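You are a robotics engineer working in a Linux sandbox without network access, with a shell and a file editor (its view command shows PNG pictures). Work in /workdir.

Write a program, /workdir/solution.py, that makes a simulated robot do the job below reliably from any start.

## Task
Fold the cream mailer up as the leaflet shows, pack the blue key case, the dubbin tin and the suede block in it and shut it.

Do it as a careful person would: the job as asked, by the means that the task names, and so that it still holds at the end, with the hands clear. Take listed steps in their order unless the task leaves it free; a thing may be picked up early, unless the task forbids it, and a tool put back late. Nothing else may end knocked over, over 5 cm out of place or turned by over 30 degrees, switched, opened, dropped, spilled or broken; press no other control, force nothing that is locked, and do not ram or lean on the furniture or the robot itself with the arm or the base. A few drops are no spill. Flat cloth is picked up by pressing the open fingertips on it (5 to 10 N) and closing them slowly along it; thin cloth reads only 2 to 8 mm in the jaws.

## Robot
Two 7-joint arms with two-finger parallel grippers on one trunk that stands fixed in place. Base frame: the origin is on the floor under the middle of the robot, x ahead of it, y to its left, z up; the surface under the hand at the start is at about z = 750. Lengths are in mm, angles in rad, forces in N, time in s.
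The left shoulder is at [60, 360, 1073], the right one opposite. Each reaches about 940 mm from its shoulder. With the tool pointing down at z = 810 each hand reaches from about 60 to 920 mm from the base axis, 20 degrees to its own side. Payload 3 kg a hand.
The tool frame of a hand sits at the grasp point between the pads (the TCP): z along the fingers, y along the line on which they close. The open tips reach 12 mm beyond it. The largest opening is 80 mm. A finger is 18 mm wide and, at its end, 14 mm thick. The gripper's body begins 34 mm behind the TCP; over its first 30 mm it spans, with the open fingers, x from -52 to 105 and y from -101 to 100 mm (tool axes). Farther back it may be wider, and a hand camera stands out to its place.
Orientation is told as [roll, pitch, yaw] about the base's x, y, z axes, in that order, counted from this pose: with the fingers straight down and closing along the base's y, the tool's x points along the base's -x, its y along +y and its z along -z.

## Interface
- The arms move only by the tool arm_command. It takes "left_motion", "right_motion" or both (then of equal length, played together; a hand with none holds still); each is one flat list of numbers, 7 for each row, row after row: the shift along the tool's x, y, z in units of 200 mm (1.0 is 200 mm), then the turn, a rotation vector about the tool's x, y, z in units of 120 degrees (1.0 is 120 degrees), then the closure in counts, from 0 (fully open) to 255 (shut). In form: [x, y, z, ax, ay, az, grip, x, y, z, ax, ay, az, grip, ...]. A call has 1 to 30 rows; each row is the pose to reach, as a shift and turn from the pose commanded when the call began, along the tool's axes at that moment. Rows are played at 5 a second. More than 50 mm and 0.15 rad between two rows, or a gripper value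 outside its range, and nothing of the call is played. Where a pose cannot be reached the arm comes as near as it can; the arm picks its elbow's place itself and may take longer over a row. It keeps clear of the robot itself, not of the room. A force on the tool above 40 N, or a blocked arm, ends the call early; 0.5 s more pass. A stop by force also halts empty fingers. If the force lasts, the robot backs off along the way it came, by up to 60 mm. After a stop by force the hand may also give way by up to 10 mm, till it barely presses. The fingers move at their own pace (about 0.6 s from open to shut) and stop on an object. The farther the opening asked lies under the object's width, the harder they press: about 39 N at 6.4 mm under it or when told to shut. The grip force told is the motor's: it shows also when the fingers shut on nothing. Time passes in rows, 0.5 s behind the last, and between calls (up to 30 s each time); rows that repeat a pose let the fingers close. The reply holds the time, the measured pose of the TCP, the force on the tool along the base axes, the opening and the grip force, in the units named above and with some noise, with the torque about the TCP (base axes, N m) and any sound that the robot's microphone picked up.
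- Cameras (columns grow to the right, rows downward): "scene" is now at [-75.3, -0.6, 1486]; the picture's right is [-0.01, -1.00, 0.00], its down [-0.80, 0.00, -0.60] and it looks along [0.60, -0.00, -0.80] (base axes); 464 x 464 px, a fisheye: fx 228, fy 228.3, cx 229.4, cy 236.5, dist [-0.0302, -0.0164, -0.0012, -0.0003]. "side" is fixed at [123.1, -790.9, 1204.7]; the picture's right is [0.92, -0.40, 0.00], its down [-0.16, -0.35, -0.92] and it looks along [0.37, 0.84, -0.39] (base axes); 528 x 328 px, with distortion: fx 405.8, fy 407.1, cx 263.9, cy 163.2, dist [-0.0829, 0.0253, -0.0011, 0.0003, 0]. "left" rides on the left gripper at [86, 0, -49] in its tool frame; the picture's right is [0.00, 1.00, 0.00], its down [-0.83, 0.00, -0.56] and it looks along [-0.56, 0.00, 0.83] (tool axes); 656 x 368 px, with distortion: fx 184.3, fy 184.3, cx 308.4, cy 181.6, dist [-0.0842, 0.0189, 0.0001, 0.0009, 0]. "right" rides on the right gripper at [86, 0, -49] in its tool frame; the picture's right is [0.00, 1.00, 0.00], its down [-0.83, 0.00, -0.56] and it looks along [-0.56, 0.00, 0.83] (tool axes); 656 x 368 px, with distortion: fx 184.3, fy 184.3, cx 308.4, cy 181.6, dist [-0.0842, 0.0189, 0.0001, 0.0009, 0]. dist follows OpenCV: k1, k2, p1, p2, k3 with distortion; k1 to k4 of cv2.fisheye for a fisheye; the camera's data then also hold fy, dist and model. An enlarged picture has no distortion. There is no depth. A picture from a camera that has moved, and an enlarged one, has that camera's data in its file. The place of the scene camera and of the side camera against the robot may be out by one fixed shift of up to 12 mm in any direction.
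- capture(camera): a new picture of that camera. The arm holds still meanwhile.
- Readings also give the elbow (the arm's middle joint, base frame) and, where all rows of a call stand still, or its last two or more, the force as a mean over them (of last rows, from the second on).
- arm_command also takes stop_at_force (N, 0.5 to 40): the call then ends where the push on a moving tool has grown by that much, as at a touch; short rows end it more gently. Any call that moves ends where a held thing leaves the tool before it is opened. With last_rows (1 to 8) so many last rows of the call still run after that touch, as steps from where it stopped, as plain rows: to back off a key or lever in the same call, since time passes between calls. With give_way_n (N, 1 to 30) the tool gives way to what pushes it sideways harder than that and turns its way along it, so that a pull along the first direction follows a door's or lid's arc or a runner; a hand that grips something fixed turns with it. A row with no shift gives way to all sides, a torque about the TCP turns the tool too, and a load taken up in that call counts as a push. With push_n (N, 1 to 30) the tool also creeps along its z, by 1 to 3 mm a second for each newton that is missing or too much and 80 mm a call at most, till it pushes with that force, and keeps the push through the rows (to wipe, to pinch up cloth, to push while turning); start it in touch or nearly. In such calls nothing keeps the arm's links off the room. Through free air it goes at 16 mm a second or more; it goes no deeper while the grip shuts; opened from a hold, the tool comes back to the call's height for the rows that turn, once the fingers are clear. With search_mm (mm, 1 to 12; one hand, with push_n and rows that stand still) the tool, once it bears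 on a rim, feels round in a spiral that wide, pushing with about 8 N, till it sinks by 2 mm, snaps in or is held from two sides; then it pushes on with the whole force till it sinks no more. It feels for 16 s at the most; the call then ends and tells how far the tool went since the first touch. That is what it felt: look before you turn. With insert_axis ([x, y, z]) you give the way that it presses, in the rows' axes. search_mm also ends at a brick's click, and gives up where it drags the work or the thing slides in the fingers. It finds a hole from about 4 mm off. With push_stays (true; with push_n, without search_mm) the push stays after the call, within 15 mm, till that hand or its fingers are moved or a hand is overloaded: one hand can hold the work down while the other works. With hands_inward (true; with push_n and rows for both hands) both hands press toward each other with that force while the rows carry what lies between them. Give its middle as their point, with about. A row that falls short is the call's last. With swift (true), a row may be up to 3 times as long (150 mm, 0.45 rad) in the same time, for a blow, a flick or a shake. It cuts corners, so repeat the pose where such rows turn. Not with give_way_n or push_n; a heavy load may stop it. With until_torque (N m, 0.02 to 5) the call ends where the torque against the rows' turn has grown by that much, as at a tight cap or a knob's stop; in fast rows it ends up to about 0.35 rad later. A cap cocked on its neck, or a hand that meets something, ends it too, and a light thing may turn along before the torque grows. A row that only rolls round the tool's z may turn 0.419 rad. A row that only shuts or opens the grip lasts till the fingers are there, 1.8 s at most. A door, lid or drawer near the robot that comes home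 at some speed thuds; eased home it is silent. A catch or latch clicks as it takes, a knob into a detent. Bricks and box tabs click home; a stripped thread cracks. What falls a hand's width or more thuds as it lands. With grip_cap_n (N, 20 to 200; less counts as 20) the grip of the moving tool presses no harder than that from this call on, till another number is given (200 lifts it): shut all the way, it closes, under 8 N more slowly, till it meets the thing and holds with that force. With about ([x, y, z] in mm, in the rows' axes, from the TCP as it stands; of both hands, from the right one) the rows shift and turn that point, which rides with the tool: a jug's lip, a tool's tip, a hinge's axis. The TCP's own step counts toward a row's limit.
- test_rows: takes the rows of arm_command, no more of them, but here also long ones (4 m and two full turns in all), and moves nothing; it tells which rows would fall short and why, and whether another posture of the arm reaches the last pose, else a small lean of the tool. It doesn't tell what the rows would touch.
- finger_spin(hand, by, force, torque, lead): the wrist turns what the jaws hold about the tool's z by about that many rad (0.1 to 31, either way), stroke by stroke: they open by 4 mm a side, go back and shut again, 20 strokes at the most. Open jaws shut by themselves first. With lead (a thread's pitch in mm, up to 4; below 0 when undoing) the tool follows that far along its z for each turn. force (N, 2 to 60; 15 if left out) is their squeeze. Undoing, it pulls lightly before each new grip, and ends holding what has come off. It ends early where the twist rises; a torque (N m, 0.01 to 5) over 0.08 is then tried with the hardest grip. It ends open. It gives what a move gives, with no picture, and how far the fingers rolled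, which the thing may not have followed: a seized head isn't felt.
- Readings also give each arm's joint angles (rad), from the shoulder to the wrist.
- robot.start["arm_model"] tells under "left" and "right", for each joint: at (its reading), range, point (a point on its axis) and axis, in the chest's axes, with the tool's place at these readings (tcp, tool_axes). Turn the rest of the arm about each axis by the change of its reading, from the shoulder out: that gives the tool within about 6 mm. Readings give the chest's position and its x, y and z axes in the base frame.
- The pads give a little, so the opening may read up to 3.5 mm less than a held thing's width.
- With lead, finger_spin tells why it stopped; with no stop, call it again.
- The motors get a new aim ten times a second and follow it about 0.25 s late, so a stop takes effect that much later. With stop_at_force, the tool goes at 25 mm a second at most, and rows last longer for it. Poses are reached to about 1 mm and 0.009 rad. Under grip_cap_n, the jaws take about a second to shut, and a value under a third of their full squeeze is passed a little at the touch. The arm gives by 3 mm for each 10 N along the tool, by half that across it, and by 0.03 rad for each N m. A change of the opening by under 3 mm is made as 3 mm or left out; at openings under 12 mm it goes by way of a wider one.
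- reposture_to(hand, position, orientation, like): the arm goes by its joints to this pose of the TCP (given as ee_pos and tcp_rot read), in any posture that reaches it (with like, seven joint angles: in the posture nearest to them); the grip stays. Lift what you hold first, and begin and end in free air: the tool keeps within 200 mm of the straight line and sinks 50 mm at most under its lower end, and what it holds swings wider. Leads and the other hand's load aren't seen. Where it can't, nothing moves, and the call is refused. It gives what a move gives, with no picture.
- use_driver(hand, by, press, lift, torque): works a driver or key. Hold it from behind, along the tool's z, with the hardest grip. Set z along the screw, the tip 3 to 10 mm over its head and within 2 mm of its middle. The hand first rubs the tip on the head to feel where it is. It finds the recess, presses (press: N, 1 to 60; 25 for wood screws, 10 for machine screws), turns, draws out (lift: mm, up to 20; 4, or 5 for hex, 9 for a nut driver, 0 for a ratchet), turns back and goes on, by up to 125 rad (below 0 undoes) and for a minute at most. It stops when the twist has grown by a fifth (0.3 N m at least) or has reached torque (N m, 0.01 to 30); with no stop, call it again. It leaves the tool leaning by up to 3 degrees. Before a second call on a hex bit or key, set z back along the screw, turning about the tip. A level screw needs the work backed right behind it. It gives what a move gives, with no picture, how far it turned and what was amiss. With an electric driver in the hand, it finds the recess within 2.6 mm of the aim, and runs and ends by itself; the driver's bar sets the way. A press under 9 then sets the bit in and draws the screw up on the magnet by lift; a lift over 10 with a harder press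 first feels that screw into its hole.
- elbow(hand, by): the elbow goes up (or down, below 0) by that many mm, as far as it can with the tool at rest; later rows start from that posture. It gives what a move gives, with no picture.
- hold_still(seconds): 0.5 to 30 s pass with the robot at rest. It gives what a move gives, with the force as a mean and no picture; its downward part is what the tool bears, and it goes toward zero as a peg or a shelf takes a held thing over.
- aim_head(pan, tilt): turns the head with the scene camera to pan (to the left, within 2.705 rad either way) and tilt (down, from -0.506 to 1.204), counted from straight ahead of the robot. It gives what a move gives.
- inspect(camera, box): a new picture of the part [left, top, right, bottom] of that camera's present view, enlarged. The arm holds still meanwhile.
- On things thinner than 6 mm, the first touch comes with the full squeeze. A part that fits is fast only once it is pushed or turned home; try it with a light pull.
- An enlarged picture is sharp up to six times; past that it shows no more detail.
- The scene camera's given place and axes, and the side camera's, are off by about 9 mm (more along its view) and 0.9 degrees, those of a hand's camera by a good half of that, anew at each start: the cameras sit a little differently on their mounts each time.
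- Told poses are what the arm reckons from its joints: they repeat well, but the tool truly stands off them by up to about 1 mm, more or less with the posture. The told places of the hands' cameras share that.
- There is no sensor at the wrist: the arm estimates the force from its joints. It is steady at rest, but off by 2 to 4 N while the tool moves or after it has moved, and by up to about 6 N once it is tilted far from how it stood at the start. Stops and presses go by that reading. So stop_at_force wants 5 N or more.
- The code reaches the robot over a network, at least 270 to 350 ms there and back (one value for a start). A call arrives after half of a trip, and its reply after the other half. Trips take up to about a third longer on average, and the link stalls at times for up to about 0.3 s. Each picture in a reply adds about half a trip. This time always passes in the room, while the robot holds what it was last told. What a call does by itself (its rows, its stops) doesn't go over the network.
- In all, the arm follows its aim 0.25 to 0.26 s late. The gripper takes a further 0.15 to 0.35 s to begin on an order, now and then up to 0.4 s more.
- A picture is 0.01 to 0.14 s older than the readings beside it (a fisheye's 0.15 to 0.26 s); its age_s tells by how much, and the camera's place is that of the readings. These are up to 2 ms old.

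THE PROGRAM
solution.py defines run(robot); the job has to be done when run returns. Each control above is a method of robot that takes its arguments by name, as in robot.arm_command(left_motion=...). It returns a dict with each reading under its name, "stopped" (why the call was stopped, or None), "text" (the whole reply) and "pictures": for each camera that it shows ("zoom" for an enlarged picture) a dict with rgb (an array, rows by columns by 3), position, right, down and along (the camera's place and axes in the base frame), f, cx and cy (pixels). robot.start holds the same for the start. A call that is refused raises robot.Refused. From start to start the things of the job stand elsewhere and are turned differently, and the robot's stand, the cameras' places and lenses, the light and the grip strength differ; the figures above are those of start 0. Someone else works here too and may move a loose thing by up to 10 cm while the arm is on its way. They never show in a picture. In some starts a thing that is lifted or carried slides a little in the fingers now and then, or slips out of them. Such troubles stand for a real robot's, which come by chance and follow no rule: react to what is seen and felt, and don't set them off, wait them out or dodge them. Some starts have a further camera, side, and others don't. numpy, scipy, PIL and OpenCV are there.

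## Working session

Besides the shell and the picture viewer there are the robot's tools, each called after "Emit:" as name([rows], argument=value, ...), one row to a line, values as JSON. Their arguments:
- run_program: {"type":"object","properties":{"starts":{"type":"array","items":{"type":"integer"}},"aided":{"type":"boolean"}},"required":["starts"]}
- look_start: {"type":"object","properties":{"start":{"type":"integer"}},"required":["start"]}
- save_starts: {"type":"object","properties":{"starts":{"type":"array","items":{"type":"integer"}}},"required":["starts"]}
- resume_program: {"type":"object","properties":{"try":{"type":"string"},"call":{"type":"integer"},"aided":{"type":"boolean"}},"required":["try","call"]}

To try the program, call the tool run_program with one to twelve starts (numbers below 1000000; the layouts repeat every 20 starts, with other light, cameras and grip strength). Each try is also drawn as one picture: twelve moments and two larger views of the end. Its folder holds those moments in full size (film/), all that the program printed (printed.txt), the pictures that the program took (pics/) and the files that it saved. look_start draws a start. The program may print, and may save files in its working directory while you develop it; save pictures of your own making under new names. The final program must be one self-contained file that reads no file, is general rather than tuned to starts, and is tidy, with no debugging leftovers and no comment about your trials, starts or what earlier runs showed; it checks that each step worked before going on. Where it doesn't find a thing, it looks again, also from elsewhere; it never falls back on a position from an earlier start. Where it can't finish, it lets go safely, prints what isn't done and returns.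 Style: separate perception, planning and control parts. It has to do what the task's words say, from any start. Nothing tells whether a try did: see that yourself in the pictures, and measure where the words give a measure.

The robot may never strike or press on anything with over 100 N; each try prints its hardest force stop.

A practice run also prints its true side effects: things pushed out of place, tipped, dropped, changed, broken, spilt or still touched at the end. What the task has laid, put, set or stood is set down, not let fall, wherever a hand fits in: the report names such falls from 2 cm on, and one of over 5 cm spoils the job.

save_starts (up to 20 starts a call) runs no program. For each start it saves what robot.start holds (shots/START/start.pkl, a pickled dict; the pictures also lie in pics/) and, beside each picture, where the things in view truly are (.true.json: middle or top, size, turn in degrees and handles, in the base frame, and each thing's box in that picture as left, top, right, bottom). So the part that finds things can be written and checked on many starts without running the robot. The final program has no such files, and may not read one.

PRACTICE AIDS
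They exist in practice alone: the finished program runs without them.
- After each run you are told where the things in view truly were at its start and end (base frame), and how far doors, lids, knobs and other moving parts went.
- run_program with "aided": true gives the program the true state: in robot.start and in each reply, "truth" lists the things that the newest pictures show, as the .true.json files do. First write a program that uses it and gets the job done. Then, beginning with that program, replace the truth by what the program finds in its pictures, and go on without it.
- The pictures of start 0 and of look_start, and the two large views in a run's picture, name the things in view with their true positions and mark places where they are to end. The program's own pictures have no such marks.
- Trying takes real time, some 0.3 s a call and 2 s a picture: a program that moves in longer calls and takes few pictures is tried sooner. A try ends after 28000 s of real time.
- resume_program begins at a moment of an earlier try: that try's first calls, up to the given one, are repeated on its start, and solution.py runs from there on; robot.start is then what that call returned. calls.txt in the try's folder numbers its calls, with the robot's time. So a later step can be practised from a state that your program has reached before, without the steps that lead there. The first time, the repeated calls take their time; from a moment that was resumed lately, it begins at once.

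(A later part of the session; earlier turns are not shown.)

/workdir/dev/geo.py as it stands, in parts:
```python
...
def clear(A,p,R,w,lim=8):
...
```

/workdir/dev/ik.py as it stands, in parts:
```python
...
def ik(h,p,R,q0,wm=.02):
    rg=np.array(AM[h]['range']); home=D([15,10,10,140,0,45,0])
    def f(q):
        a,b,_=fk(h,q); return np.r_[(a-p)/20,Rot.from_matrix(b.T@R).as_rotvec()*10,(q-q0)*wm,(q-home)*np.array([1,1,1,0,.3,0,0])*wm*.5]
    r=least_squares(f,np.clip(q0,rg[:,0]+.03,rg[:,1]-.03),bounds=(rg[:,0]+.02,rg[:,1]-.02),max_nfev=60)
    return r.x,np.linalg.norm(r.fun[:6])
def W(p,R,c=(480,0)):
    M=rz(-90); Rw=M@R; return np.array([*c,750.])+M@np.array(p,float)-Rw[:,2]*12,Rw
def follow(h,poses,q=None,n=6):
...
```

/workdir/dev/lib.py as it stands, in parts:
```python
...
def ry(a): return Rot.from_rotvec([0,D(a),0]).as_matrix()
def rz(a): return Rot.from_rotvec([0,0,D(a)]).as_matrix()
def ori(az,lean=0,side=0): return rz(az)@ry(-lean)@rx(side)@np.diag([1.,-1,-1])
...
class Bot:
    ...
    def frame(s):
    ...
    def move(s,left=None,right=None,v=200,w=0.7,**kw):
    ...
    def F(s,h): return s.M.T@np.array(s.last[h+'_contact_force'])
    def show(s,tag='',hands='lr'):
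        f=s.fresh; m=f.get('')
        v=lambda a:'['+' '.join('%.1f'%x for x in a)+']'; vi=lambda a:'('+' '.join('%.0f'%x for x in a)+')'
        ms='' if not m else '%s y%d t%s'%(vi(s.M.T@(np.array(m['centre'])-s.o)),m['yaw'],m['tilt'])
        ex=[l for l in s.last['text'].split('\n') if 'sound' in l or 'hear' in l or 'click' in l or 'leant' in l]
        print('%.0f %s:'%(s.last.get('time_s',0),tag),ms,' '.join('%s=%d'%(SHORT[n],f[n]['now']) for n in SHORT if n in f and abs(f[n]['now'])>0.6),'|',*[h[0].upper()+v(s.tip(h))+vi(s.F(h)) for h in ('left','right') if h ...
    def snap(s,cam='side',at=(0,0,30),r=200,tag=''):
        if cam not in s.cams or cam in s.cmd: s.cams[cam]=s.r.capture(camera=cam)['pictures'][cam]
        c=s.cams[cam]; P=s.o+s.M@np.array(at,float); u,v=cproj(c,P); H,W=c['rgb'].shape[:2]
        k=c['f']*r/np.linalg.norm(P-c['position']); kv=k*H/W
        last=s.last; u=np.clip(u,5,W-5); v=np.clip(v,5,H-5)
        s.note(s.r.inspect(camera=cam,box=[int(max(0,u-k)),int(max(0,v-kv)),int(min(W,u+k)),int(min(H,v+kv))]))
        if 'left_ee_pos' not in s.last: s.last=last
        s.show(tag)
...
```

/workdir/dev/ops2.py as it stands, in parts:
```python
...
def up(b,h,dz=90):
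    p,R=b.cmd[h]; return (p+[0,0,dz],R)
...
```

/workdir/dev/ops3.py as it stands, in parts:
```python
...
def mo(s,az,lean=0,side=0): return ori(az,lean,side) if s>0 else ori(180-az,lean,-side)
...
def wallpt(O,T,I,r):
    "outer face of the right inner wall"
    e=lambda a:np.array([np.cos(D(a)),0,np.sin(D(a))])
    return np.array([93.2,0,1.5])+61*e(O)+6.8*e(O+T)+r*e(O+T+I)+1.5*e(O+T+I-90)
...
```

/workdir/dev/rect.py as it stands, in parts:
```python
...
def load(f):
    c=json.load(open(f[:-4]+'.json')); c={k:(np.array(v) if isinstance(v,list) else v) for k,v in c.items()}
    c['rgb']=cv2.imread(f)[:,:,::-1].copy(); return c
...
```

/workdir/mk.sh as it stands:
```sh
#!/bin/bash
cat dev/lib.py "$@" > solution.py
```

Emit:
resume_program(try="runs/029_start17", call=121, aided=true)

```text
start 17: the program ran to its end; ended at 278 s after 14 calls; force stops 0; side effects: mailer front is still touched; picture: runs/032_start17/film.png
truly, at the start (base frame, mm): cream mailer middle [403.0, 3.0, 751.0], turned -91.0 degrees; blue key case middle [623.0, 300.0, 758.0], turned -105.0 degrees; cream mailer inside top [407.0, 3.0, 753.0], turned -91.0 degrees; dubbin tin middle [423.0, -266.0, 758.0], turned 6.0 degrees; suede block middle [618.0, -174.0, 758.0], turned -155.0 degrees; cream mailer left back ear middle [490.0, 117.0, 751.0], turned to 0.0 degrees (shut 90.0, open 0.0); cream mailer left inner wall middle [405.0, 194.0, 751.0], turned to 0.0 degrees (shut 90.0, open 0.0); cream mailer left wall top middle [404.0, 161.0, 751.0], turned to 0.0 degrees (shut 90.0, open 0.0); cream mailer left outer wall middle [404.0, 127.0, 751.0], turned to -0.0 degrees (shut 90.0, open 0.0); cream mailer left lid wing middle [577.0, 105.0,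 751.0], turned to 0.0 degrees (shut 90.0, open 0.0); cream mailer back wall middle [490.0, 2.0, 751.0], turned to -0.0 degrees (shut 90.0, open 0.0); cream mailer left front ear middle [318.0, 118.0, 751.0], turned to -0.0 degrees (shut 90.0, open 0.0); cream mailer lid middle [575.0, 1.0, 751.0], turned to -0.0 degrees (shut 90.0, open 0.0); cream mailer tuck flap middle [657.0, 0.0, 751.0], turned to -0.0 degrees (shut 90.0, open 0.0); leaflet middle [775.0, -69.0, 895.0], turned -100.0 degrees; cream mailer front wall middle [316.0, 4.0, 751.0], turned to 0.0 degrees (shut 90.0, open 0.0)
truly, at the end (base frame, mm): cream mailer middle [474.0, 0.0, 752.0], turned -90.0 degrees; blue key case middle [623.0, 300.0, 758.0], turned -105.0 degrees; cream mailer inside top [478.0, 0.0, 753.0], turned -90.0 degrees; dubbin tin middle [600.0, -330.0, 758.0], turned 6.0 degrees; suede block middle [618.0, -174.0, 758.0], turned -155.0 degrees; cream mailer right inner wall middle [474.0, -105.0, 820.0], turned to 68.4 degrees (shut 90.0, open 0.0); cream mailer left front ear middle [442.0, 93.0, 781.0], turned to 84.1 degrees (shut 90.0, open 0.0); cream mailer right wall top middle [474.0, -132.0, 803.0], turned to 32.9 degrees (shut 90.0, open 0.0); cream mailer front wall middle [417.0, 0.0, 782.0], turned to 89.8 degrees (shut 90.0, open 0.0); cream mailer right front ear middle [442.0, -91.0, 781.0], turned to 86.5 degrees (shut 90.0, open 0.0); cream mailer right outer wall middle [474.0, -112.0, 776.0], turned to 50.9 degrees (shut 90.0, open 0.0); cream mailer right lid wing middle [549.0, -104.0, 867.0], turned to 0.2 degrees (shut 90.0, open 0.0); cream mailer left outer wall middle [474.0, 124.0, 752.0], turned to 0.5 degrees (shut 90.0, open 0.0); cream mailer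 left back ear middle [511.0, 96.0, 784.0], turned to 77.8 degrees (shut 90.0, open 0.0); cream mailer left wall top middle [474.0, 158.0, 752.0], turned to 0.3 degrees (shut 90.0, open 0.0); cream mailer lid middle [549.0, 1.0, 866.0], turned to 0.1 degrees (shut 90.0, open 0.0)
truly, parts that move: cream mailer left back ear turns from 90 (shut) to 0 (open) degrees: 0 at the start, 0 to 77.9 on the way, 77.8 at the end; cream mailer left inner wall turns from 90 (shut) to 0 (open) degrees: 0 at the start, 0 to 0.2 on the way, 0.2 at the end; cream mailer left wall top turns from 90 (shut) to 0 (open) degrees: 0 at the start, -0.1 to 0.3 on the way, 0.3 at the end; cream mailer left outer wall turns from 90 (shut) to 0 (open) degrees: -0 at the start, -0.1 to 11.4 on the way, 0.5 at the end; cream mailer left lid wing turns from 90 (shut) to 0 (open) degrees: 0 at the start, 0 to 0.2 on the way, 0.2 at the end; cream mailer back wall turns from 90 (shut) to 0 (open) degrees: -0 at the start, -0 to 92.5 on the way, 81.4 at the end; cream mailer left front ear turns from 90 (shut) to 0 (open) degrees: -0 at the start, -0 to 84.2 on the way, 84.1 at the end; cream mailer lid turns from 90 (shut) to 0 (open) degrees: -0 at the start, -0 to 0.2 on the way, 0.1 at the end
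260 : (-1 0 1) y-90 t0 B=75 F=89 rI=78 rO=89 rT=53 lb=77 rb=92 lf=84 rf=89 | L[-58.8 -56.3 37.4](2 1 0) R[74.0 -9.6 38.8](0 1 4)
frame [474.2   0.8 750. ] -90.0
263 shut w 22.1 f 21.0: (3 -0 1) y-90 t0 B=76 F=89 rI=113 rO=89 rT=46 lb=77 rb=89 lf=84 rf=89 | L[-55.9 -56.6 37.3](5 -1 5) R[86.8 -9.9 27.3](-8 1 6)
265 z21 w 19.2 f 18.6: (3 -0 1) y-90 t0 B=77 F=89 rI=115 rO=89 rT=49 lb=77 rb=89 lf=84 rf=89 | L[-56.3 -56.3 37.2](2 -1 4) R[87.8 -10.1 25.6](-4 0 12)
267 z19 w 14.3 f 18.7: (2 -0 2) y-90 t0 B=78 F=89 rI=117 rO=89 rT=53 lb=77 rb=89 lf=84 rf=89 | L[-57.2 -56.7 37.3](1 0 -0) R[89.3 -9.7 24.1](-2 2 12)
268 z17 w 14.3 f 12.9: (2 -0 1) y-90 t0 B=79 F=89 rI=116 rO=89 rT=55 lb=77 rb=89 lf=84 rf=89 | L[-57.4 -56.6 37.3](3 0 4) R[88.9 -9.4 23.2](1 -0 18)
270 z15 w 15.9 f 15.8: (2 -0 1) y-90 t0 B=79 F=89 rI=114 rO=89 rT=55 lb=77 rb=89 lf=84 rf=89 | L[-57.6 -56.7 37.3](4 1 2) R[87.9 -9.4 21.3](-3 -2 19)
271 z13 w 14.9 f 13.5: (2 -0 2) y-90 t0 B=80 F=89 rI=114 rO=89 rT=57 lb=77 rb=89 lf=84 rf=89 | L[-57.6 -56.7 37.3](2 0 0) R[88.5 -9.3 21.0](-5 0 18)
272 z11 w 13.8 f 11.1: (2 -0 1) y-90 t0 B=80 F=89 rI=115 rO=89 rT=57 lb=77 rb=89 lf=84 rf=89 | L[-57.5 -56.8 37.1](4 1 -1) R[89.2 -9.0 21.0](1 -6 27)
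273 z9 w 13.2 f 10.0: (1 -0 1) y-90 t0 B=81 F=89 rI=115 rO=90 rT=58 lb=77 rb=89 lf=84 rf=89 | L[-57.6 -56.8 37.1](4 2 -1) R[89.3 -8.9 20.9](0 -4 33)
275 open: (1 -0 2) y-90 t0 B=81 F=89 rI=109 rO=89 rT=56 lb=77 rb=89 lf=84 rf=89 | L[-58.1 -56.5 37.2](0 1 -1) R[90.4 -10.6 21.4](-1 2 0)
277 up: (1 -0 2) y-90 t0 F=89 rI=68 rO=50 rT=32 lb=77 rb=79 lf=84 rf=86 | L[-58.5 -56.5 37.2](-3 0 4) R[91.1 -10.1 91.1](-1 2 -0)
277 : (1 -0 2) y-90 t0 F=89 rI=68 rO=50 rT=32 lb=77 lf=84 rf=86 | L[-58.5 -56.5 37.2](-3 0 4) R[91.1 -10.1 91.1](-1 2 -0)
```

```bash
cd /workdir; grep -hE " (F|B)1[3-6][0-9]:| rel" runs/0[12]*/printed.txt | cut -c1-170 | tail -60
```

```text
45 rel: (-0 -5 1) y-178 t0 rW=0 | R[-0.1 211.9 80.2](-0 0 0)
22 rel: (-0 -1 1) y-178 t0  | L[35.3 -128.3 144.4](-1 1 -0)
16 rel: (-1 4 2) y-178 t0  | L[35.4 -199.6 150.7](-1 0 -1)
32 rel: (-1 -7 2) y-178 t0  | R[0.0 259.8 150.3](1 -1 1)
23 rel: (-2 6 2) y-178 t0 F=1 | L[35.1 -200.0 149.8](-1 1 -3)
44 rel: (-1 -11 2) y-178 t0 F=1 T=20 lW=0 rW=0 | R[-0.2 259.9 150.6](0 -0 0)
22 rel: (-1 -13 2) y-179 t0 T=21 | R[0.6 300.3 199.8](1 -0 1)
38 rel: (0 0 1) y-179 t0 T=21 | L[36.1 -109.3 99.3](1 -1 1)
46 rel: (0 0 1) y-179 t0 F=7 T=21 | L[36.5 -100.3 74.9](-0 -0 -2)
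68 rel: (0 -0 2) y-179 t0 F=22 T=21 | L[34.7 -106.7 75.1](-0 -2 -1)
83 rel: (0 0 2) y-178 t0 F=32 T=21 | L[34.8 -107.4 74.7](-2 -1 1)
113 B135: (-2 8 1) y-88 t0 B=137 L=17 lb=-2 rb=-2 | R[18.2 31.6 38.2](-3 2 7)
114 B155: (-2 8 1) y-88 t0 B=143 F=26 L=17 lb=-9 rb=-9 | R[18.6 29.5 33.2](-1 11 22)
121 rel: (-1 -11 1) y-90 t0 B=81 L=15 T=20 lb=-7 | R[99.0 209.5 197.2](-1 2 -1)
112 B130: (-0 1 1) y-87 t0 B=129 L=1 | R[20.2 34.2 38.8](-2 3 1)
114 B138: (-0 -0 1) y-88 t0 B=135 L=1 lb=-1 rb=-1 | R[19.9 30.9 35.7](-2 4 2)
116 B144: (-0 -0 1) y-88 t0 B=139 F=26 L=1 lb=-5 rb=-5 | R[19.7 27.9 32.9](-1 6 6)
117 B150: (-0 -0 1) y-88 t0 B=142 F=26 L=1 lb=-11 rb=-11 | R[19.9 25.8 30.3](2 6 11)
118 B155: (-0 -0 1) y-88 t0 B=145 F=26 L=1 lb=-18 rb=-18 | R[19.8 24.0 27.7](2 5 13)
123 rel: (-0 -1 1) y-88 t0 B=82 L=0 T=21 lb=-5 rb=-5 | R[150.4 162.1 199.8](-0 2 -0)
171 F130: (-4 22 1) y-83 t0 B=78 F=98 lb=-5 rb=-5 | R[34.3 -35.4 42.8](-2 -3 5)
173 F138: (-4 25 1) y-82 t0 B=78 F=103 lb=-5 rb=-5 | R[34.7 -29.5 39.4](2 -3 2)
175 F144: (-4 26 1) y-82 t0 B=78 F=108 lb=-5 rb=-5 | R[35.0 -25.8 34.8](1 -4 2)
176 F150: (-4 28 1) y-81 t0 B=78 F=113 lb=-5 rb=-5 | R[34.5 -22.4 30.2](0 -2 3)
178 F155: (-5 30 2) y-81 t0 B=78 F=115 lb=-5 rb=-5 | R[35.0 -20.5 26.6](-0 -3 2)
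180 rel: (-5 31 2) y-80 t0 B=78 F=64 lb=-5 | R[35.5 -92.7 109.8](-1 2 1)
64 F130: (-1 19 12) y-85 t4 F=115 lI=1 lO=0 lT=1 lf=-1 | R[-33.5 -9.5 40.4](1 -4 -1)
66 F138: (-1 19 1) y-85 t0 F=120 lf=-1 | R[-34.5 -3.7 36.8](1 -3 2)
67 F144: (-1 19 1) y-85 t0 F=128 lf=-1 | R[-34.7 0.8 34.2](-1 -0 2)
68 F149: (-1 19 1) y-85 t0 F=134 lf=-1 | R[-34.9 3.3 30.2](-1 -1 4)
71 rel: (0 19 2) y-85 t0 F=72 lf=-1 | R[-34.1 -70.6 109.4](-1 1 0)
66 F130: (-2 22 2) y-86 t0 F=108 | R[-34.6 -8.2 40.9](-0 -1 1)
68 F138: (-2 22 1) y-86 t0 F=117 | R[-35.7 -2.8 37.6](-1 -1 5)
69 F144: (-2 22 1) y-86 t0 F=126 | R[-35.8 1.4 33.3](1 -2 4)
70 F149: (-2 22 1) y-86 t0 F=132 | R[-35.6 3.7 29.7](1 -1 3)
72 F153: (-2 22 1) y-86 t0 F=136 lf=-1 rf=-1 | R[-36.1 5.3 27.8](0 -0 7)
74 rel: (-2 22 2) y-86 t0 F=74 lW=0 lf=-1 rf=-1 | R[-34.9 -70.3 109.9](-1 1 0)
108 B130: (-9 -34 2) y-89 t0 F=74 lf=-1 | R[18.5 32.9 36.4](1 1 -2)
109 B138: (-9 -34 2) y-89 t0 F=74 lf=-1 | R[18.6 28.6 32.0](1 2 0)
111 B144: (-9 -34 2) y-89 t0 F=74 lf=-1 | R[18.5 25.5 27.4](-1 0 -1)
113 B150: (-9 -34 2) y-89 t0 F=74 lf=-1 | R[18.2 22.2 22.9](1 3 -1)
114 B155: (-9 -34 2) y-89 t0 F=74 lf=-1 | R[19.0 19.9 19.2](0 1 -0)
118 rel: (-9 -34 2) y-89 t0 F=74 lf=-1 | R[148.6 160.1 198.6](1 1 -1)
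123 B130: (-0 -0 1) y-91 t0 B=128 F=59 L=1 | R[19.5 34.2 38.7](0 1 4)
125 B138: (-0 -2 1) y-91 t0 B=135 F=59 L=1 lb=-1 rb=-1 | R[19.6 30.7 35.1](-1 6 3)
126 B144: (-0 -2 1) y-91 t0 B=139 F=59 L=1 lb=-5 rb=-5 | R[19.7 28.2 32.2](1 4 6)
128 B150: (-0 -2 1) y-91 t0 B=142 F=59 L=1 lb=-11 rb=-11 | R[19.6 26.0 29.7](1 7 10)
129 B155: (-0 -2 1) y-91 t0 B=145 F=59 L=1 lb=-19 rb=-19 | R[19.7 23.7 26.9](3 4 15)
134 rel: (-0 -2 2) y-91 t0 B=82 L=0 T=23 lb=-5 rb=-5 | R[150.2 162.6 198.8](-1 1 0)
76 F130: (-0 2 1) y-90 t0 F=128 | R[-35.5 -9.2 43.0](2 -1 2)
78 F138: (-0 2 1) y-90 t0 F=135 lf=0 | R[-35.5 -4.1 38.2](-1 -2 4)
80 F144: (-0 2 1) y-90 t0 F=139 lf=-4 | R[-35.7 -1.6 35.5](2 -3 7)
81 F150: (-0 2 1) y-90 t0 F=143 lf=-12 | R[-35.6 0.9 33.0](4 -4 12)
83 rel: (-0 2 2) y-90 t0 F=79 | R[-35.1 -61.9 109.0](-1 2 0)
135 B130: (-0 0 2) y-90 t0 B=130 F=79 L=1 T=22 | R[19.4 33.5 37.9](1 3 1)
137 B138: (-0 -1 1) y-90 t0 B=136 F=79 L=1 lb=-1 rb=-1 | R[19.7 29.9 35.2](2 5 3)
138 B144: (-0 -1 1) y-90 t0 B=139 F=79 L=1 lb=-6 rb=-6 | R[19.7 27.5 32.4](0 4 8)
140 B150: (-0 -1 1) y-90 t0 B=143 F=79 L=1 lb=-13 rb=-13 | R[19.8 25.2 29.4](2 5 11)
142 B155: (-0 -1 1) y-90 t0 B=146 F=79 L=1 lb=-20 rb=-20 | R[19.7 23.2 27.1](2 7 15)
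146 rel: (-0 -1 2) y-91 t0 F=79 L=0 T=22 lb=-6 rb=-6 | R[149.9 161.4 198.2](-1 1 -0)
```

```bash
cd /workdir; cat dev/ik.py; python - <<'EOF'
import pickle,numpy as np
s=pickle.load(open('shots/17/start.pkl','rb'))
np.set_printoptions(precision=2,suppress=True)
m=s['arm_model']
for h in m:
    print(h, type(m[h]))
    print(m[h])
EOF
```

```text
import pickle,numpy as np
from scipy.optimize import least_squares
exec(open('/workdir/dev/lib.py').read().split('PARTS=')[0])
AM=pickle.load(open('/workdir/shots/17/start.pkl','rb'))['arm_model']
def fk(h,q):
    m=AM[h]; R=np.eye(3); t=np.zeros(3); pts=[]
    for i in range(7):
        p=np.array(m['point'][i]); pts.append(R@p+t+[0,0,1073])
        a=np.array(m['axis'][i]); Ri=Rot.from_rotvec(a/np.linalg.norm(a)*(q[i]-m['at'][i])).as_matrix()
        t=t+R@(p-Ri@p); R=R@Ri
    return R@m['tcp']+t+[0,0,1073],R@np.array(m['tool_axes']).T,pts
def ik(h,p,R,q0,wm=.02):
    rg=np.array(AM[h]['range']); home=D([15,10,10,140,0,45,0])
    def f(q):
        a,b,_=fk(h,q); return np.r_[(a-p)/20,Rot.from_matrix(b.T@R).as_rotvec()*10,(q-q0)*wm,(q-home)*np.array([1,1,1,0,.3,0,0])*wm*.5]
    r=least_squares(f,np.clip(q0,rg[:,0]+.03,rg[:,1]-.03),bounds=(rg[:,0]+.02,rg[:,1]-.02),max_nfev=60)
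    return r.x,np.linalg.norm(r.fun[:6])
def W(p,R,c=(480,0)):
    M=rz(-90); Rw=M@R; return np.array([*c,750.])+M@np.array(p,float)-Rw[:,2]*12,Rw
def follow(h,poses,q=None,n=6):
    q=D([15,10,10,140,0,45,18.]) if q is None else q; p0,R0_,_=fk(h,q)
    for p,R in poses:
        rv=Rot.from_matrix(R0_.T@R).as_rotvec(); worst=0
        for k in np.arange(1,n+1)/n:
            q,e=ik(h,p0+(p-p0)*k,R0_@Rot.from_rotvec(rv*k).as_matrix(),q); worst=max(worst,e)
        p0,R0_=p,R; pts=fk(h,q)[2]
        print('  ',np.degrees(q).round().astype(int),'err %.2f'%worst,'elbow',pts[3].round(),'wrist',pts[5].round())
    return q
left <class 'dict'>
{'at': [0.28309, -0.13561, 0.09669, 2.41292, 0.01745, 0.86341, 0.36757], 'range': [[-2.86234, 2.86234], [-1.72788, 1.72788], [-2.86234, 2.86234], [0.10472, 3.03687], [-2.86234, 2.86234], [-0.57596, 3.12414], [-3.64774, 2.07694]], 'point': [[60.0, 360.0, 0.0], [60.0, 360.0, 0.0], [19.0, 371.9, 313.1], [94.9, 341.6, 324.2], [416.8, 216.0, 137.5], [416.8, 216.0, 137.5], [498.9, 184.3, 30.5]], 'axis': [[0.0, 0.0, -1.0], [0.2794, 0.9602, 0.0], [0.1298, -0.0378, -0.9908], [0.3699, 0.929, 0.013], [-0.7095, 0.2734, 0.6496], [0.3593, 0.9332, -0.0003], [-0.0002, 0.0004, 1.0]], 'slides': [False, False, False, False, False, False, False], 'tcp': [499.0, 184.3, -69.5], 'tool_axes': [[-1.0, 0.0, -0.0002], [0.0, 1.0, -0.0004], [0.0002, -0.0004, -1.0]]}
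right <class 'dict'>
{'at': [0.07959, 0.05096, -0.00593, 2.07799, 0.00035, 1.01247, 0.07295], 'range': [[-2.86234, 2.86234], [-1.72788, 1.72788], [-2.86234, 2.86234], [0.10472, 3.03687], [-2.86234, 2.86234], [-0.57596, 3.12414], [-3.64774, 2.07694]], 'point': [[60.0, -360.0, 0.0], [60.0, -360.0, 0.0], [76.0, -358.7, 315.6], [158.2, -352.7, 311.4], [526.6, -325.6, 178.0], [526.6, -325.6, 178.0], [614.4, -319.1, 71.0]], 'axis': [[0.0, 0.0, 1.0], [-0.0795, 0.9968, 0.0], [0.0508, 0.004, 0.9987], [-0.0735, 0.9973, -0.0003], [0.8459, 0.0622, -0.5297], [-0.0733, 0.9973, 0.0], [0.0001, 0.0001, -1.0]], 'slides': [False, False, False, False, False, False, False], 'tcp': [614.4, -319.1, -29.0], 'tool_axes': [[-1.0, -0.0004, -0.0001], [-0.0004, 1.0, 0.0001], [0.0001, 0.0001, -1.0]]}
```

```bash
cd /workdir; cat > /tmp/a.py <<'EOF'
exec(open('dev/ik.py').read()); exec(open('dev/geo.py').read())
A=dict(F=90,B=90,rf=90,rb=90,lf=84,lb=78)
A0=dict(A,F=72,B=68)
for az,lean in ((0,80),(15,75),(25,70),(30,60),(35,55),(40,50)):
    best=None
    # roll so that both fingers cross the ear plane at equal height
    for side in np.arange(-45,46,1.):
        R=rz(az)@ry(-lean)@rz(side)@np.diag([1.,-1,-1])
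        n=np.cross(R[:,1],R[:,2]); d=np.cross(n,[1,0,0]); e=abs(d[2]/d[1])
        if best is None or e<best[0]: best=(e,side,R)
    R=best[2]
    w=22
    p=np.array([-92,0,51.])+R[:,0]*9+R[:,2]*12
    print(az,lean,best[1],clear(A,p,R,w),'||',clear(A0,p+[0,0,10],R,60))
    for h,q in (('left',None),):
        follow(h,[W((-200,0,200),ori(-90),c=(470,0)),W((-200,0,150),Rot.from_matrix([ori(-90),R]).mean().as_matrix(),c=(470,0)),W(p,R,c=(470,0))][1:],q)
EOF
python /tmp/a.py
```

```text
0 80 0.0 pad+/lf=-3 palm/lW=-3 pad-/lb=-2 fin-/lb=-1 fin+/lf=3 || palm/lW=-8 pad+/lf=-2 pad-/lb=-1 fin-/lb=-1 fin+/lf=3
   [  4   7   3 138  47  61  12] err 0.00 elbow [ 180.  348. 1377.] wrist [ 464.  312. 1108.]
   [  3  34   8 135  97  74  11] err 0.00 elbow [ 303.  334. 1290.] wrist [453. 279. 931.]
15 75 -4.0 fin+/lf=-5 pad-/lb=-2 pad+/lf=-1 palm/lW=1 fin-/lb=4 fiN+/lf=7 || fin+/lf=-3 pad-/lb=-1 pad+/lf=3 fiN+/lf=4 fin-/lb=7
   [  5   3   3 144  55  53  10] err 0.00 elbow [ 158.  347. 1384.] wrist [ 434.  307. 1108.]
   [  7  29   9 142 117  67   3] err 0.00 elbow [ 280.  322. 1311.] wrist [414. 258. 948.]
25 70 -9.0 fin+/lf=-7 pad-/lb=-2 fiN+/lf=-0 palm/lW=1 pad+/lf=1 fin-/lb=7 || fiN+/lf=-3 fin+/lf=-2 pad-/lb=-0 palm/F=5 palm/lf=6 pad+/lf=7
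   [  6   0   4 148  60  46   9] err 0.00 elbow [ 142.  345. 1389.] wrist [ 412.  295. 1108.]
   [ 10  25  10 145 132  60  -4] err 0.00 elbow [ 262.  309. 1325.] wrist [393. 235. 963.]
30 60 -16.0 palm/lW=-7 fin+/lf=-6 fiN+/lf=-3 pad-/lb=-2 pad+/lf=2 palm/F=4 palm/lf=5 block/F=5 block/lf=6 || fiN+/lf=-3 fin+/lf=-1 pad-/lb=2 palm/F=3 palm/lf=4 pad+/lf=7
   [  9  -2   5 150  59  38  12] err 0.00 elbow [ 128.  342. 1392.] wrist [ 394.  276. 1110.]
   [ 15  22  11 144 140  46  -9] err 0.00 elbow [ 241.  296. 1337.] wrist [392. 199. 988.]
35 55 -22.0 palm/lW=-10 fiN+/lf=-5 fin+/lf=-4 pad-/lb=-1 palm/F=1 pad+/lf=2 block/F=2 palm/lf=2 block/lf=3 || fiN+/lf=-3 fin+/lf=-1 palm/F=-0 palm/lf=1 pad-/lb=3 block/lf=7 pad+/lf=8
   [ 10  -3   6 152  59  33  13] err 0.00 elbow [ 122.  340. 1393.] wrist [ 383.  265. 1110.]
   [ 18  21  11 143 147  38 -15] err 0.00 elbow [ 233.  287. 1340.] wrist [392. 178. 998.]
40 50 -28.0 palm/lW=-12 fiN+/lf=-6 fin+/lf=-4 palm/F=-1 pad-/lb=-1 block/F=-0 palm/lf=0 block/lf=1 pad+/lf=2 fiN+/F=7 || fiN+/lf=-2 palm/F=-2 palm/lf=-1 fin+/lf=0 pad-/lb=4 block/lf=5 pad+/lf=8
   [ 12  -4   7 153  58  28  15] err 0.00 elbow [ 117.  338. 1394.] wrist [ 372.  254. 1108.]
   [ 22  20   9 140 155  31 -21] err 0.00 elbow [ 228.  278. 1341.] wrist [ 396.  157. 1007.]
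```

```bash
cd /workdir; cat >> dev/ops3.py <<'EOF'
def wallP(b,s,y=-10):
    return lambda p,tilt,off,w: b.P((np.array(p)+[0,y,0])*[s,1,1],mo(s,-90,0,-tilt),(0,s*off[0],12-off[1]))+(w,)
def raiseO(b,h,g,s,back=True):
    p0,R0_=b.cmd[g]; H=b.o+b.M@[-93*s,0,0]; P=wallP(b,s)
    def tip(r): Q=b.M@ry(-r*s)@b.M.T; return (H+Q@(p0-H),Q@R0_)
    ramp=lambda p: P(p,42,(16,12),0)
    b.move(**{g:[tip(r) for r in (4,8,12)],h:[ramp((235,0,110)),ramp((235,0,66))]}); b.show('tipped')
    b.move(**{h:[ramp((212,0,64))]})
    b.move(**{g:[tip(r) for r in (9,6,3,0)],h:[ramp((x,0,64)) for x in (210,208,205,201)]})
    W=[ramp(wallpt(*a,57.5)) for a in ((35,4,3),(45,5,4),(53,6,5))]+[P(wallpt(*a,45),t,(14,0),0) for a,t in (((65,6,5),42),((78,6,5),38),((90,8,6),32))]
    b.move(**{h:W},v=120); b.show('O up')
    if back: b.move(**{h:W[-2:2:-1]+[P(wallpt(a,0,0,45),42,(14,0),0) for a in (55,42,35)]},v=150); b.show('O back')
def vpress(b,g,s,lean=86):
    "hold both ears of the side -s down"
    R=mo(s,0,lean); P=lambda z,w,x=-88: b.P((x*s,0,z),R,(-9,0,12))+(w,)
    b.move(**{g:[P(85,62,-140),P(70,62,-100),P(66,62)]}); f0=b.F(g)[2]; b.show('v0')
    b.move(**{g:[P(z,w) for z,w in ((62,62),(60,60),(58.5,52),(57,44),(55.5,36),(54,28),(52.5,20),(52,16),(52,16),(52,16))]}); b.show('v1')
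    for z in (51,50,49,48,47,46):
        if b.F(g)[2]-f0>12: break
        b.move(**{g:[P(z,16)]*2}); b.show('v%d'%z)
def rollI(b,h,s,again=True):
    P=wallP(b,s); sh=lambda t:b.show('%s w %.1f f %.1f'%(t,b.last[h+'_grip_width'],b.last[h+'_finger_force']))
    if again: b.move(**{h:[P(wallpt(*a,45),t,(14,0),0) for a,t in (((45,0,0),42),((60,0,0),42),((75,3,2),38),((90,8,6),32))]},v=120); b.show('O up')
    b.move(**{h:[P(wallpt(*a,45),t,(14+w/2,0),w) for a,t,w in (((90,15,8),28,16),((90,22,10),25,32),((90,30,10),22,48),((90,45,10),20,52),((90,60,10),17,52),((90,72,10),14,52))]},v=120); b.show('top')
    for A in ((((90,88,12),37,8,52),((90,90,25),39,3,48),((90,90,40),40,0,41)),(((90,90,55),40,0,33),((90,90,70),40,0,24),((90,90,80),40,0,17))):
        b.move(**{h:[P(wallpt(*a,r),t,(w/2,0),w) for a,r,t,w in A for _ in (0,1)]},grip_cap_n=200); sh('I %d'%A[-1][0][2])
    b.move(**{h:[P((89.8,0,22),0,(0,0),9.5)]*3}); sh('shut')
    for z in (19,16,14,12,10,8):
        b.move(**{h:[P((89.8,0,z),0,(0,0),9.5)]*2}); sh('z%d'%z)
        if b.F(h)[2]>22: break
    b.move(**{h:[P((89.8,0,20),0,(0,0),9.5),30,30,30]}); b.show('open')
    b.move(**{h:[up(b,h,70)]}); b.show('up')
EOF
cat > dev/e9.py <<'EOF'
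def run(robot):
    b=Bot(robot); b.o[:2]=474,0;b.M=rz(-90); b.snap('scene',at=(70,30,30),r=100); b.frame(); b.g['left']=0
    b.move(right=[b.P((240,-10,140),ori(-90))])
    raiseO(b,'right','left',1)
    b.move(left=[50,50,50]); b.move(left=[b.P((-110,-56,130),mo(-1,0,-30))]); b.snap('scene',at=(-30,0,30),r=150); b.frame()
    b.move(left=[b.P((-170,-30,150),ori(-135)),b.P((-170,-30,150),ori(-90)),b.P((-170,0,120),ori(0,86))])
    vpress(b,'left',1); b.snap('side',at=(-60,0,30),r=150); b.snap('scene',at=(70,30,30),r=100); b.frame()
    rollI(b,'right',1)
    b.snap('side',at=(60,0,30),r=150); b.snap('right',at=(90,0,50),r=90)
EOF
./mk.sh dev/ops2.py dev/ops3.py dev/e9.py
```

```text
(no output)
```

Emit:
resume_program(try="runs/028_start17", call=107, aided=true)

```text
start 17: the program ran to its end; ended at 287 s after 33 calls; force stops 0; side effects: mailer left front ear is still touched; mailer left back ear is still touched; picture: runs/033_start17/film.png
truly, at the start (base frame, mm): cream mailer middle [403.0, 3.0, 751.0], turned -91.0 degrees; blue key case middle [623.0, 300.0, 758.0], turned -105.0 degrees; cream mailer inside top [407.0, 3.0, 753.0], turned -91.0 degrees; dubbin tin middle [423.0, -266.0, 758.0], turned 6.0 degrees; suede block middle [618.0, -174.0, 758.0], turned -155.0 degrees; cream mailer left back ear middle [490.0, 117.0, 751.0], turned to 0.0 degrees (shut 90.0, open 0.0); cream mailer left inner wall middle [405.0, 194.0, 751.0], turned to 0.0 degrees (shut 90.0, open 0.0); cream mailer left wall top middle [404.0, 161.0, 751.0], turned to 0.0 degrees (shut 90.0, open 0.0); cream mailer left outer wall middle [404.0, 127.0, 751.0], turned to -0.0 degrees (shut 90.0, open 0.0); cream mailer left lid wing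 middle [577.0, 105.0, 751.0], turned to 0.0 degrees (shut 90.0, open 0.0); cream mailer back wall middle [490.0, 2.0, 751.0], turned to -0.0 degrees (shut 90.0, open 0.0); cream mailer left front ear middle [318.0, 118.0, 751.0], turned to -0.0 degrees (shut 90.0, open 0.0); cream mailer lid middle [575.0, 1.0, 751.0], turned to -0.0 degrees (shut 90.0, open 0.0); cream mailer tuck flap middle [657.0, 0.0, 751.0], turned to -0.0 degrees (shut 90.0, open 0.0); leaflet middle [775.0, -69.0, 895.0], turned -100.0 degrees; cream mailer front wall middle [316.0, 4.0, 751.0], turned to 0.0 degrees (shut 90.0, open 0.0)
truly, at the end (base frame, mm): cream mailer middle [477.0, -1.0, 753.0], turned -90.0 degrees; blue key case middle [623.0, 300.0, 758.0], turned -105.0 degrees; cream mailer inside top [481.0, -1.0, 755.0], turned -90.0 degrees; dubbin tin middle [600.0, -330.0, 758.0], turned 6.0 degrees; suede block middle [618.0, -174.0, 758.0], turned -155.0 degrees; cream mailer right inner wall middle [476.0, -105.0, 822.0], turned to 64.1 degrees (shut 90.0, open 0.0); cream mailer left front ear middle [447.0, 92.0, 780.0], turned to 82.5 degrees (shut 90.0, open 0.0); cream mailer left back ear middle [513.0, 95.0, 783.0], turned to 76.2 degrees (shut 90.0, open 0.0); cream mailer right wall top middle [476.0, -132.0, 806.0], turned to 39.5 degrees (shut 90.0, open 0.0); cream mailer left outer wall middle [478.0, 123.0, 752.0], turned to 1.4 degrees (shut 90.0, open 0.0); cream mailer right front ear middle [446.0, -91.0, 783.0], turned to 88.2 degrees (shut 90.0, open 0.0); cream mailer right outer wall middle [476.0, -114.0, 779.0], turned to 51.1 degrees (shut 90.0, open 0.0); cream mailer right back ear middle [511.0, -95.0, 787.0], turned to 81.2 degrees (shut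 90.0, open 0.0); cream mailer left wall top middle [478.0, 156.0, 752.0], turned to 0.2 degrees (shut 90.0, open 0.0); cream mailer right lid wing middle [546.0, -104.0, 871.0], turned to 0.2 degrees (shut 90.0, open 0.0); cream mailer left lid wing middle [548.0, 105.0, 867.0], turned to 0.2 degrees (shut 90.0, open 0.0)
truly, parts that move: cream mailer left back ear turns from 90 (shut) to 0 (open) degrees: 0 at the start, 0 to 78.1 on the way, 76.2 at the end; cream mailer left inner wall turns from 90 (shut) to 0 (open) degrees: 0 at the start, 0 to 0.1 on the way, 0.1 at the end; cream mailer left wall top turns from 90 (shut) to 0 (open) degrees: 0 at the start, -0.1 to 0.2 on the way, 0.2 at the end; cream mailer left outer wall turns from 90 (shut) to 0 (open) degrees: -0 at the start, -0 to 11.3 on the way, 1.4 at the end; cream mailer left lid wing turns from 90 (shut) to 0 (open) degrees: 0 at the start, 0 to 0.2 on the way, 0.2 at the end; cream mailer back wall turns from 90 (shut) to 0 (open) degrees: -0 at the start, -0 to 82.8 on the way, 82.6 at the end; cream mailer left front ear turns from 90 (shut) to 0 (open) degrees: -0 at the start, -0 to 87 on the way, 82.5 at the end; cream mailer lid turns from 90 (shut) to 0 (open) degrees: -0 at the start, -0 to 0.2 on the way, 0.2 at the end
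3 75.2](-1 -0 -1) R[197.4 -10.1 55.9](-1 2 -2)
263 v1: (0 2 1) y-90 t0 B=82 F=92 rI=1 rO=38 rT=1 lb=77 lf=83 rf=87 | L[-87.5 -0.7 63.5](-1 -2 8) R[197.3 -10.2 56.0](-1 2 -2)
264 v51: (0 2 1) y-90 t0 B=82 F=92 rI=1 rO=38 rT=1 lb=77 lf=83 rf=87 | L[-87.3 -0.3 62.9](-2 -2 11) R[197.4 -10.2 56.0](-1 2 -2)
266 v50: (0 2 1) y-90 t0 B=82 F=92 rI=1 rO=38 rT=1 lb=77 lf=83 rf=87 | L[-87.3 -0.2 62.6](-2 -2 12) R[197.4 -10.2 56.0](-1 2 -2)
266 : (0 2 1) y-90 t0 B=82 F=92 rI=1 rO=38 rT=1 lb=77 lf=83 rf=87 | L[-87.3 -0.2 62.6](-2 -2 12) R[197.4 -10.2 56.0](-1 2 -2)
266 : (0 2 1) y-90 t0 B=82 F=92 rI=1 rO=38 rT=1 lb=77 lf=83 rf=87 | L[-87.3 -0.2 62.6](-2 -2 12) R[197.4 -10.2 56.0](-1 2 -2)
frame [476.8   0.6 750. ] -90.3
269 O up: (-0 0 2) y-90 t0 rI=6 rO=90 rT=7 lb=77 rb=89 lf=83 rf=89 | L[-87.6 -2.4 62.6](-1 -2 12) R[95.2 -10.4 105.8](0 1 -1)
271 top: (1 0 1) y-90 t0 F=92 rI=16 rO=90 rT=67 lb=78 rb=89 lf=83 rf=90 | L[-87.3 -2.1 62.2](0 0 10) R[81.3 -10.3 63.5](2 1 2)
274 I 40 w 40.8 f 0.4: (-0 0 1) y-90 t0 B=82 F=91 rI=61 rO=89 rT=70 lb=78 rb=89 lf=84 rf=89 | L[-87.2 -2.7 62.5](-1 -1 11) R[75.5 -10.1 38.9](-2 1 3)
276 I 80 w 17.0 f 0.8: (-1 0 1) y-90 t0 F=91 rI=101 rO=89 rT=70 lb=78 rb=89 lf=87 rf=89 | L[-87.4 -1.9 63.0](-1 -0 12) R[86.5 -10.9 23.8](-2 1 1)
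277 shut w 9.2 f 8.7: (-0 0 1) y-90 t0 F=91 rI=110 rO=90 rT=69 lb=78 rb=89 lf=85 rf=89 | L[-87.1 -2.3 62.4](-1 -1 10) R[89.5 -10.6 22.9](-3 1 4)
278 z19 w 9.7 f 1.3: (-0 0 1) y-90 t0 F=91 rI=111 rO=90 rT=68 lb=77 rb=89 lf=85 rf=89 | L[-87.2 -2.4 62.3](-1 -1 10) R[89.6 -10.6 20.4](-4 2 4)
280 z16 w 9.7 f 0.9: (-0 0 1) y-90 t0 F=91 rI=111 rO=90 rT=68 lb=77 rb=89 lf=84 rf=89 | L[-87.2 -2.3 62.3](-1 -0 9) R[89.6 -10.4 20.2](-4 -0 12)
281 z14 w 9.7 f 1.1: (-0 0 1) y-90 t0 F=91 rI=110 rO=90 rT=69 lb=77 rb=89 lf=84 rf=89 | L[-87.2 -2.3 62.3](-1 0 9) R[89.5 -10.3 20.1](-3 -2 18)
282 z12 w 9.7 f 1.3: (-0 0 1) y-90 t0 F=91 rI=109 rO=89 rT=70 lb=77 rb=89 lf=84 rf=89 | L[-87.3 -2.3 62.3](-1 0 9) R[89.4 -10.2 20.0](-2 -4 23)
284 open: (-0 0 1) y-90 t0 F=91 rI=101 rO=89 rT=65 lb=77 rb=89 lf=84 rf=89 | L[-87.3 -2.2 62.2](-1 -1 10) R[89.8 -10.3 20.8](-1 1 4)
285 up: (2 0 3) y-90 t1 rI=64 lO=1 rO=51 rT=39 lb=76 rb=81 lf=82 rf=88 | L[-87.4 -1.7 61.7](-0 2 8) R[89.7 -10.5 89.6](-1 1 -1)
285 : (2 0 3) y-90 t1 rI=64 lO=1 rO=51 rT=39 lb=76 rb=81 lf=82 rf=88 | L[-87.4 -1.7 61.7](-0 2 8) R[89.7 -10.5 89.6](-1 1 -1)
285 : (2 0 3) y-90 t1 rI=64 lO=1 rO=51 rT=39 lb=76 rb=81 lf=82 rf=88 | L[-87.4 -1.7 61.7](-0 2 8) R[89.7 -10.5 89.6](-1 1 -1)
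```

```bash
cd /workdir; head -8 runs/033_start17/printed.txt | cut -c1-200; sed -n 108,122p runs/033_start17/calls.txt; cat >> dev/ops3.py <<'EOF'
def vpress(b,g,s,lean=88):
    "hold both ears of the side -s down"
    R=mo(s,0,lean); P=lambda z,w,x=-88: b.P((x*s,0,z),R,(-9,0,12))+(w,)
    b.move(**{g:[P(85,80,-140),P(72,80,-100),P(67,80)]}); f0=b.F(g)[2]; b.show('v0')
    b.move(**{g:[P(z,w) for z,w in ((64,80),(62,80),(61,72),(60,64),(59,56),(58,48),(57,40),(56.5,40),(56.5,40))]}); b.show('v1')
    b.move(**{g:[P(z,w) for z,w in ((60,40),(64,40),(65,68),(65,68),(65,68),(62,68),(60.5,68),(59.5,62),(58.5,56),(57.5,50),(56.5,44),(56.5,44),(56.5,44))]}); b.show('v2')
    for z in (55.5,54.5,53.5):
        if b.F(g)[2]-f0>9: break
        b.move(**{g:[P(z,44)]*2}); b.show('v%d'%z)
EOF
cat > dev/e9.py <<'EOF'
def run(robot):
    b=Bot(robot); b.o[:2]=474,0;b.M=rz(-90); b.snap('scene',at=(0,0,30),r=150); b.frame(); b.g['right']=0
    vpress(b,'left',1); b.snap('scene',at=(70,30,30),r=100); b.frame()
    rollI(b,'right',1)
    b.snap('side',at=(60,0,30),r=150); b.snap('right',at=(90,0,50),r=90)
EOF
./mk.sh dev/ops2.py dev/ops3.py dev/e9.py
```

```text
234 : (-1 1 2) y-90 t0 B=69 F=90 lb=77 rb=77 lf=84 | L[-58.9 -55.8 37.2](0 1 1) R[202.3 -2.8 119.3](-1 1 -1)
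frame [474.8   0.8 750. ] -90.0
241 tipped: (-2 0 21) y-90 t12 B=69 F=89 lO=11 lb=77 lf=84 rf=85 | L[-67.3 -56.6 43.9](-0 1 1) R[239.2 -10.0 46.3](-1 1 -1)
246 O up: (-0 0 2) y-90 t0 B=70 F=89 rI=6 lO=0 rO=90 rT=6 lb=77 rb=90 lf=84 rf=89 | L[-58.6 -56.3 37.3](-3 2 -1) R[94.4 -10.7 106.3](1 2 -1)
248 O back: (-0 0 2) y-90 t0 B=70 F=89 rI=1 lO=0 rO=41 rT=1 lb=77 rb=77 lf=84 rf=85 | L[-58.4 -56.4 37.3](0 1 1) R[196.7 -9.9 56.0](-2 2 -0)
251 : (-0 0 1) y-90 t0 F=80 rI=1 lO=0 rO=41 rT=1 lb=77 rb=77 lf=84 rf=85 | L[-110.4 -56.5 129.8](-1 -0 -2) R[197.0 -10.2 56.1](-2 2 1)
frame [474.9   1.  750. ] -90.0
260 v0: (0 0 1) y-90 t0 F=80 rI=1 lO=0 rO=41 rT=1 lb=77 rb=77 lf=84 rf=85 | L[-88.2 -0.3 75.2](-1 -0 -1) R[197.4 -10.1 55.9](-1 2 -2)
108 234.2 s capture
109 234.7 s inspect
110 238.2 s arm_command
111 240.6 s arm_command
112 241.7 s arm_command
113 243.3 s arm_command
114 245.8 s arm_command
115 247.6 s arm_command
116 249.7 s arm_command
117 251.3 s arm_command
118 251.6 s inspect
119 258.3 s arm_command
120 260.1 s arm_command
121 263.1 s arm_command
122 264.3 s arm_command
```

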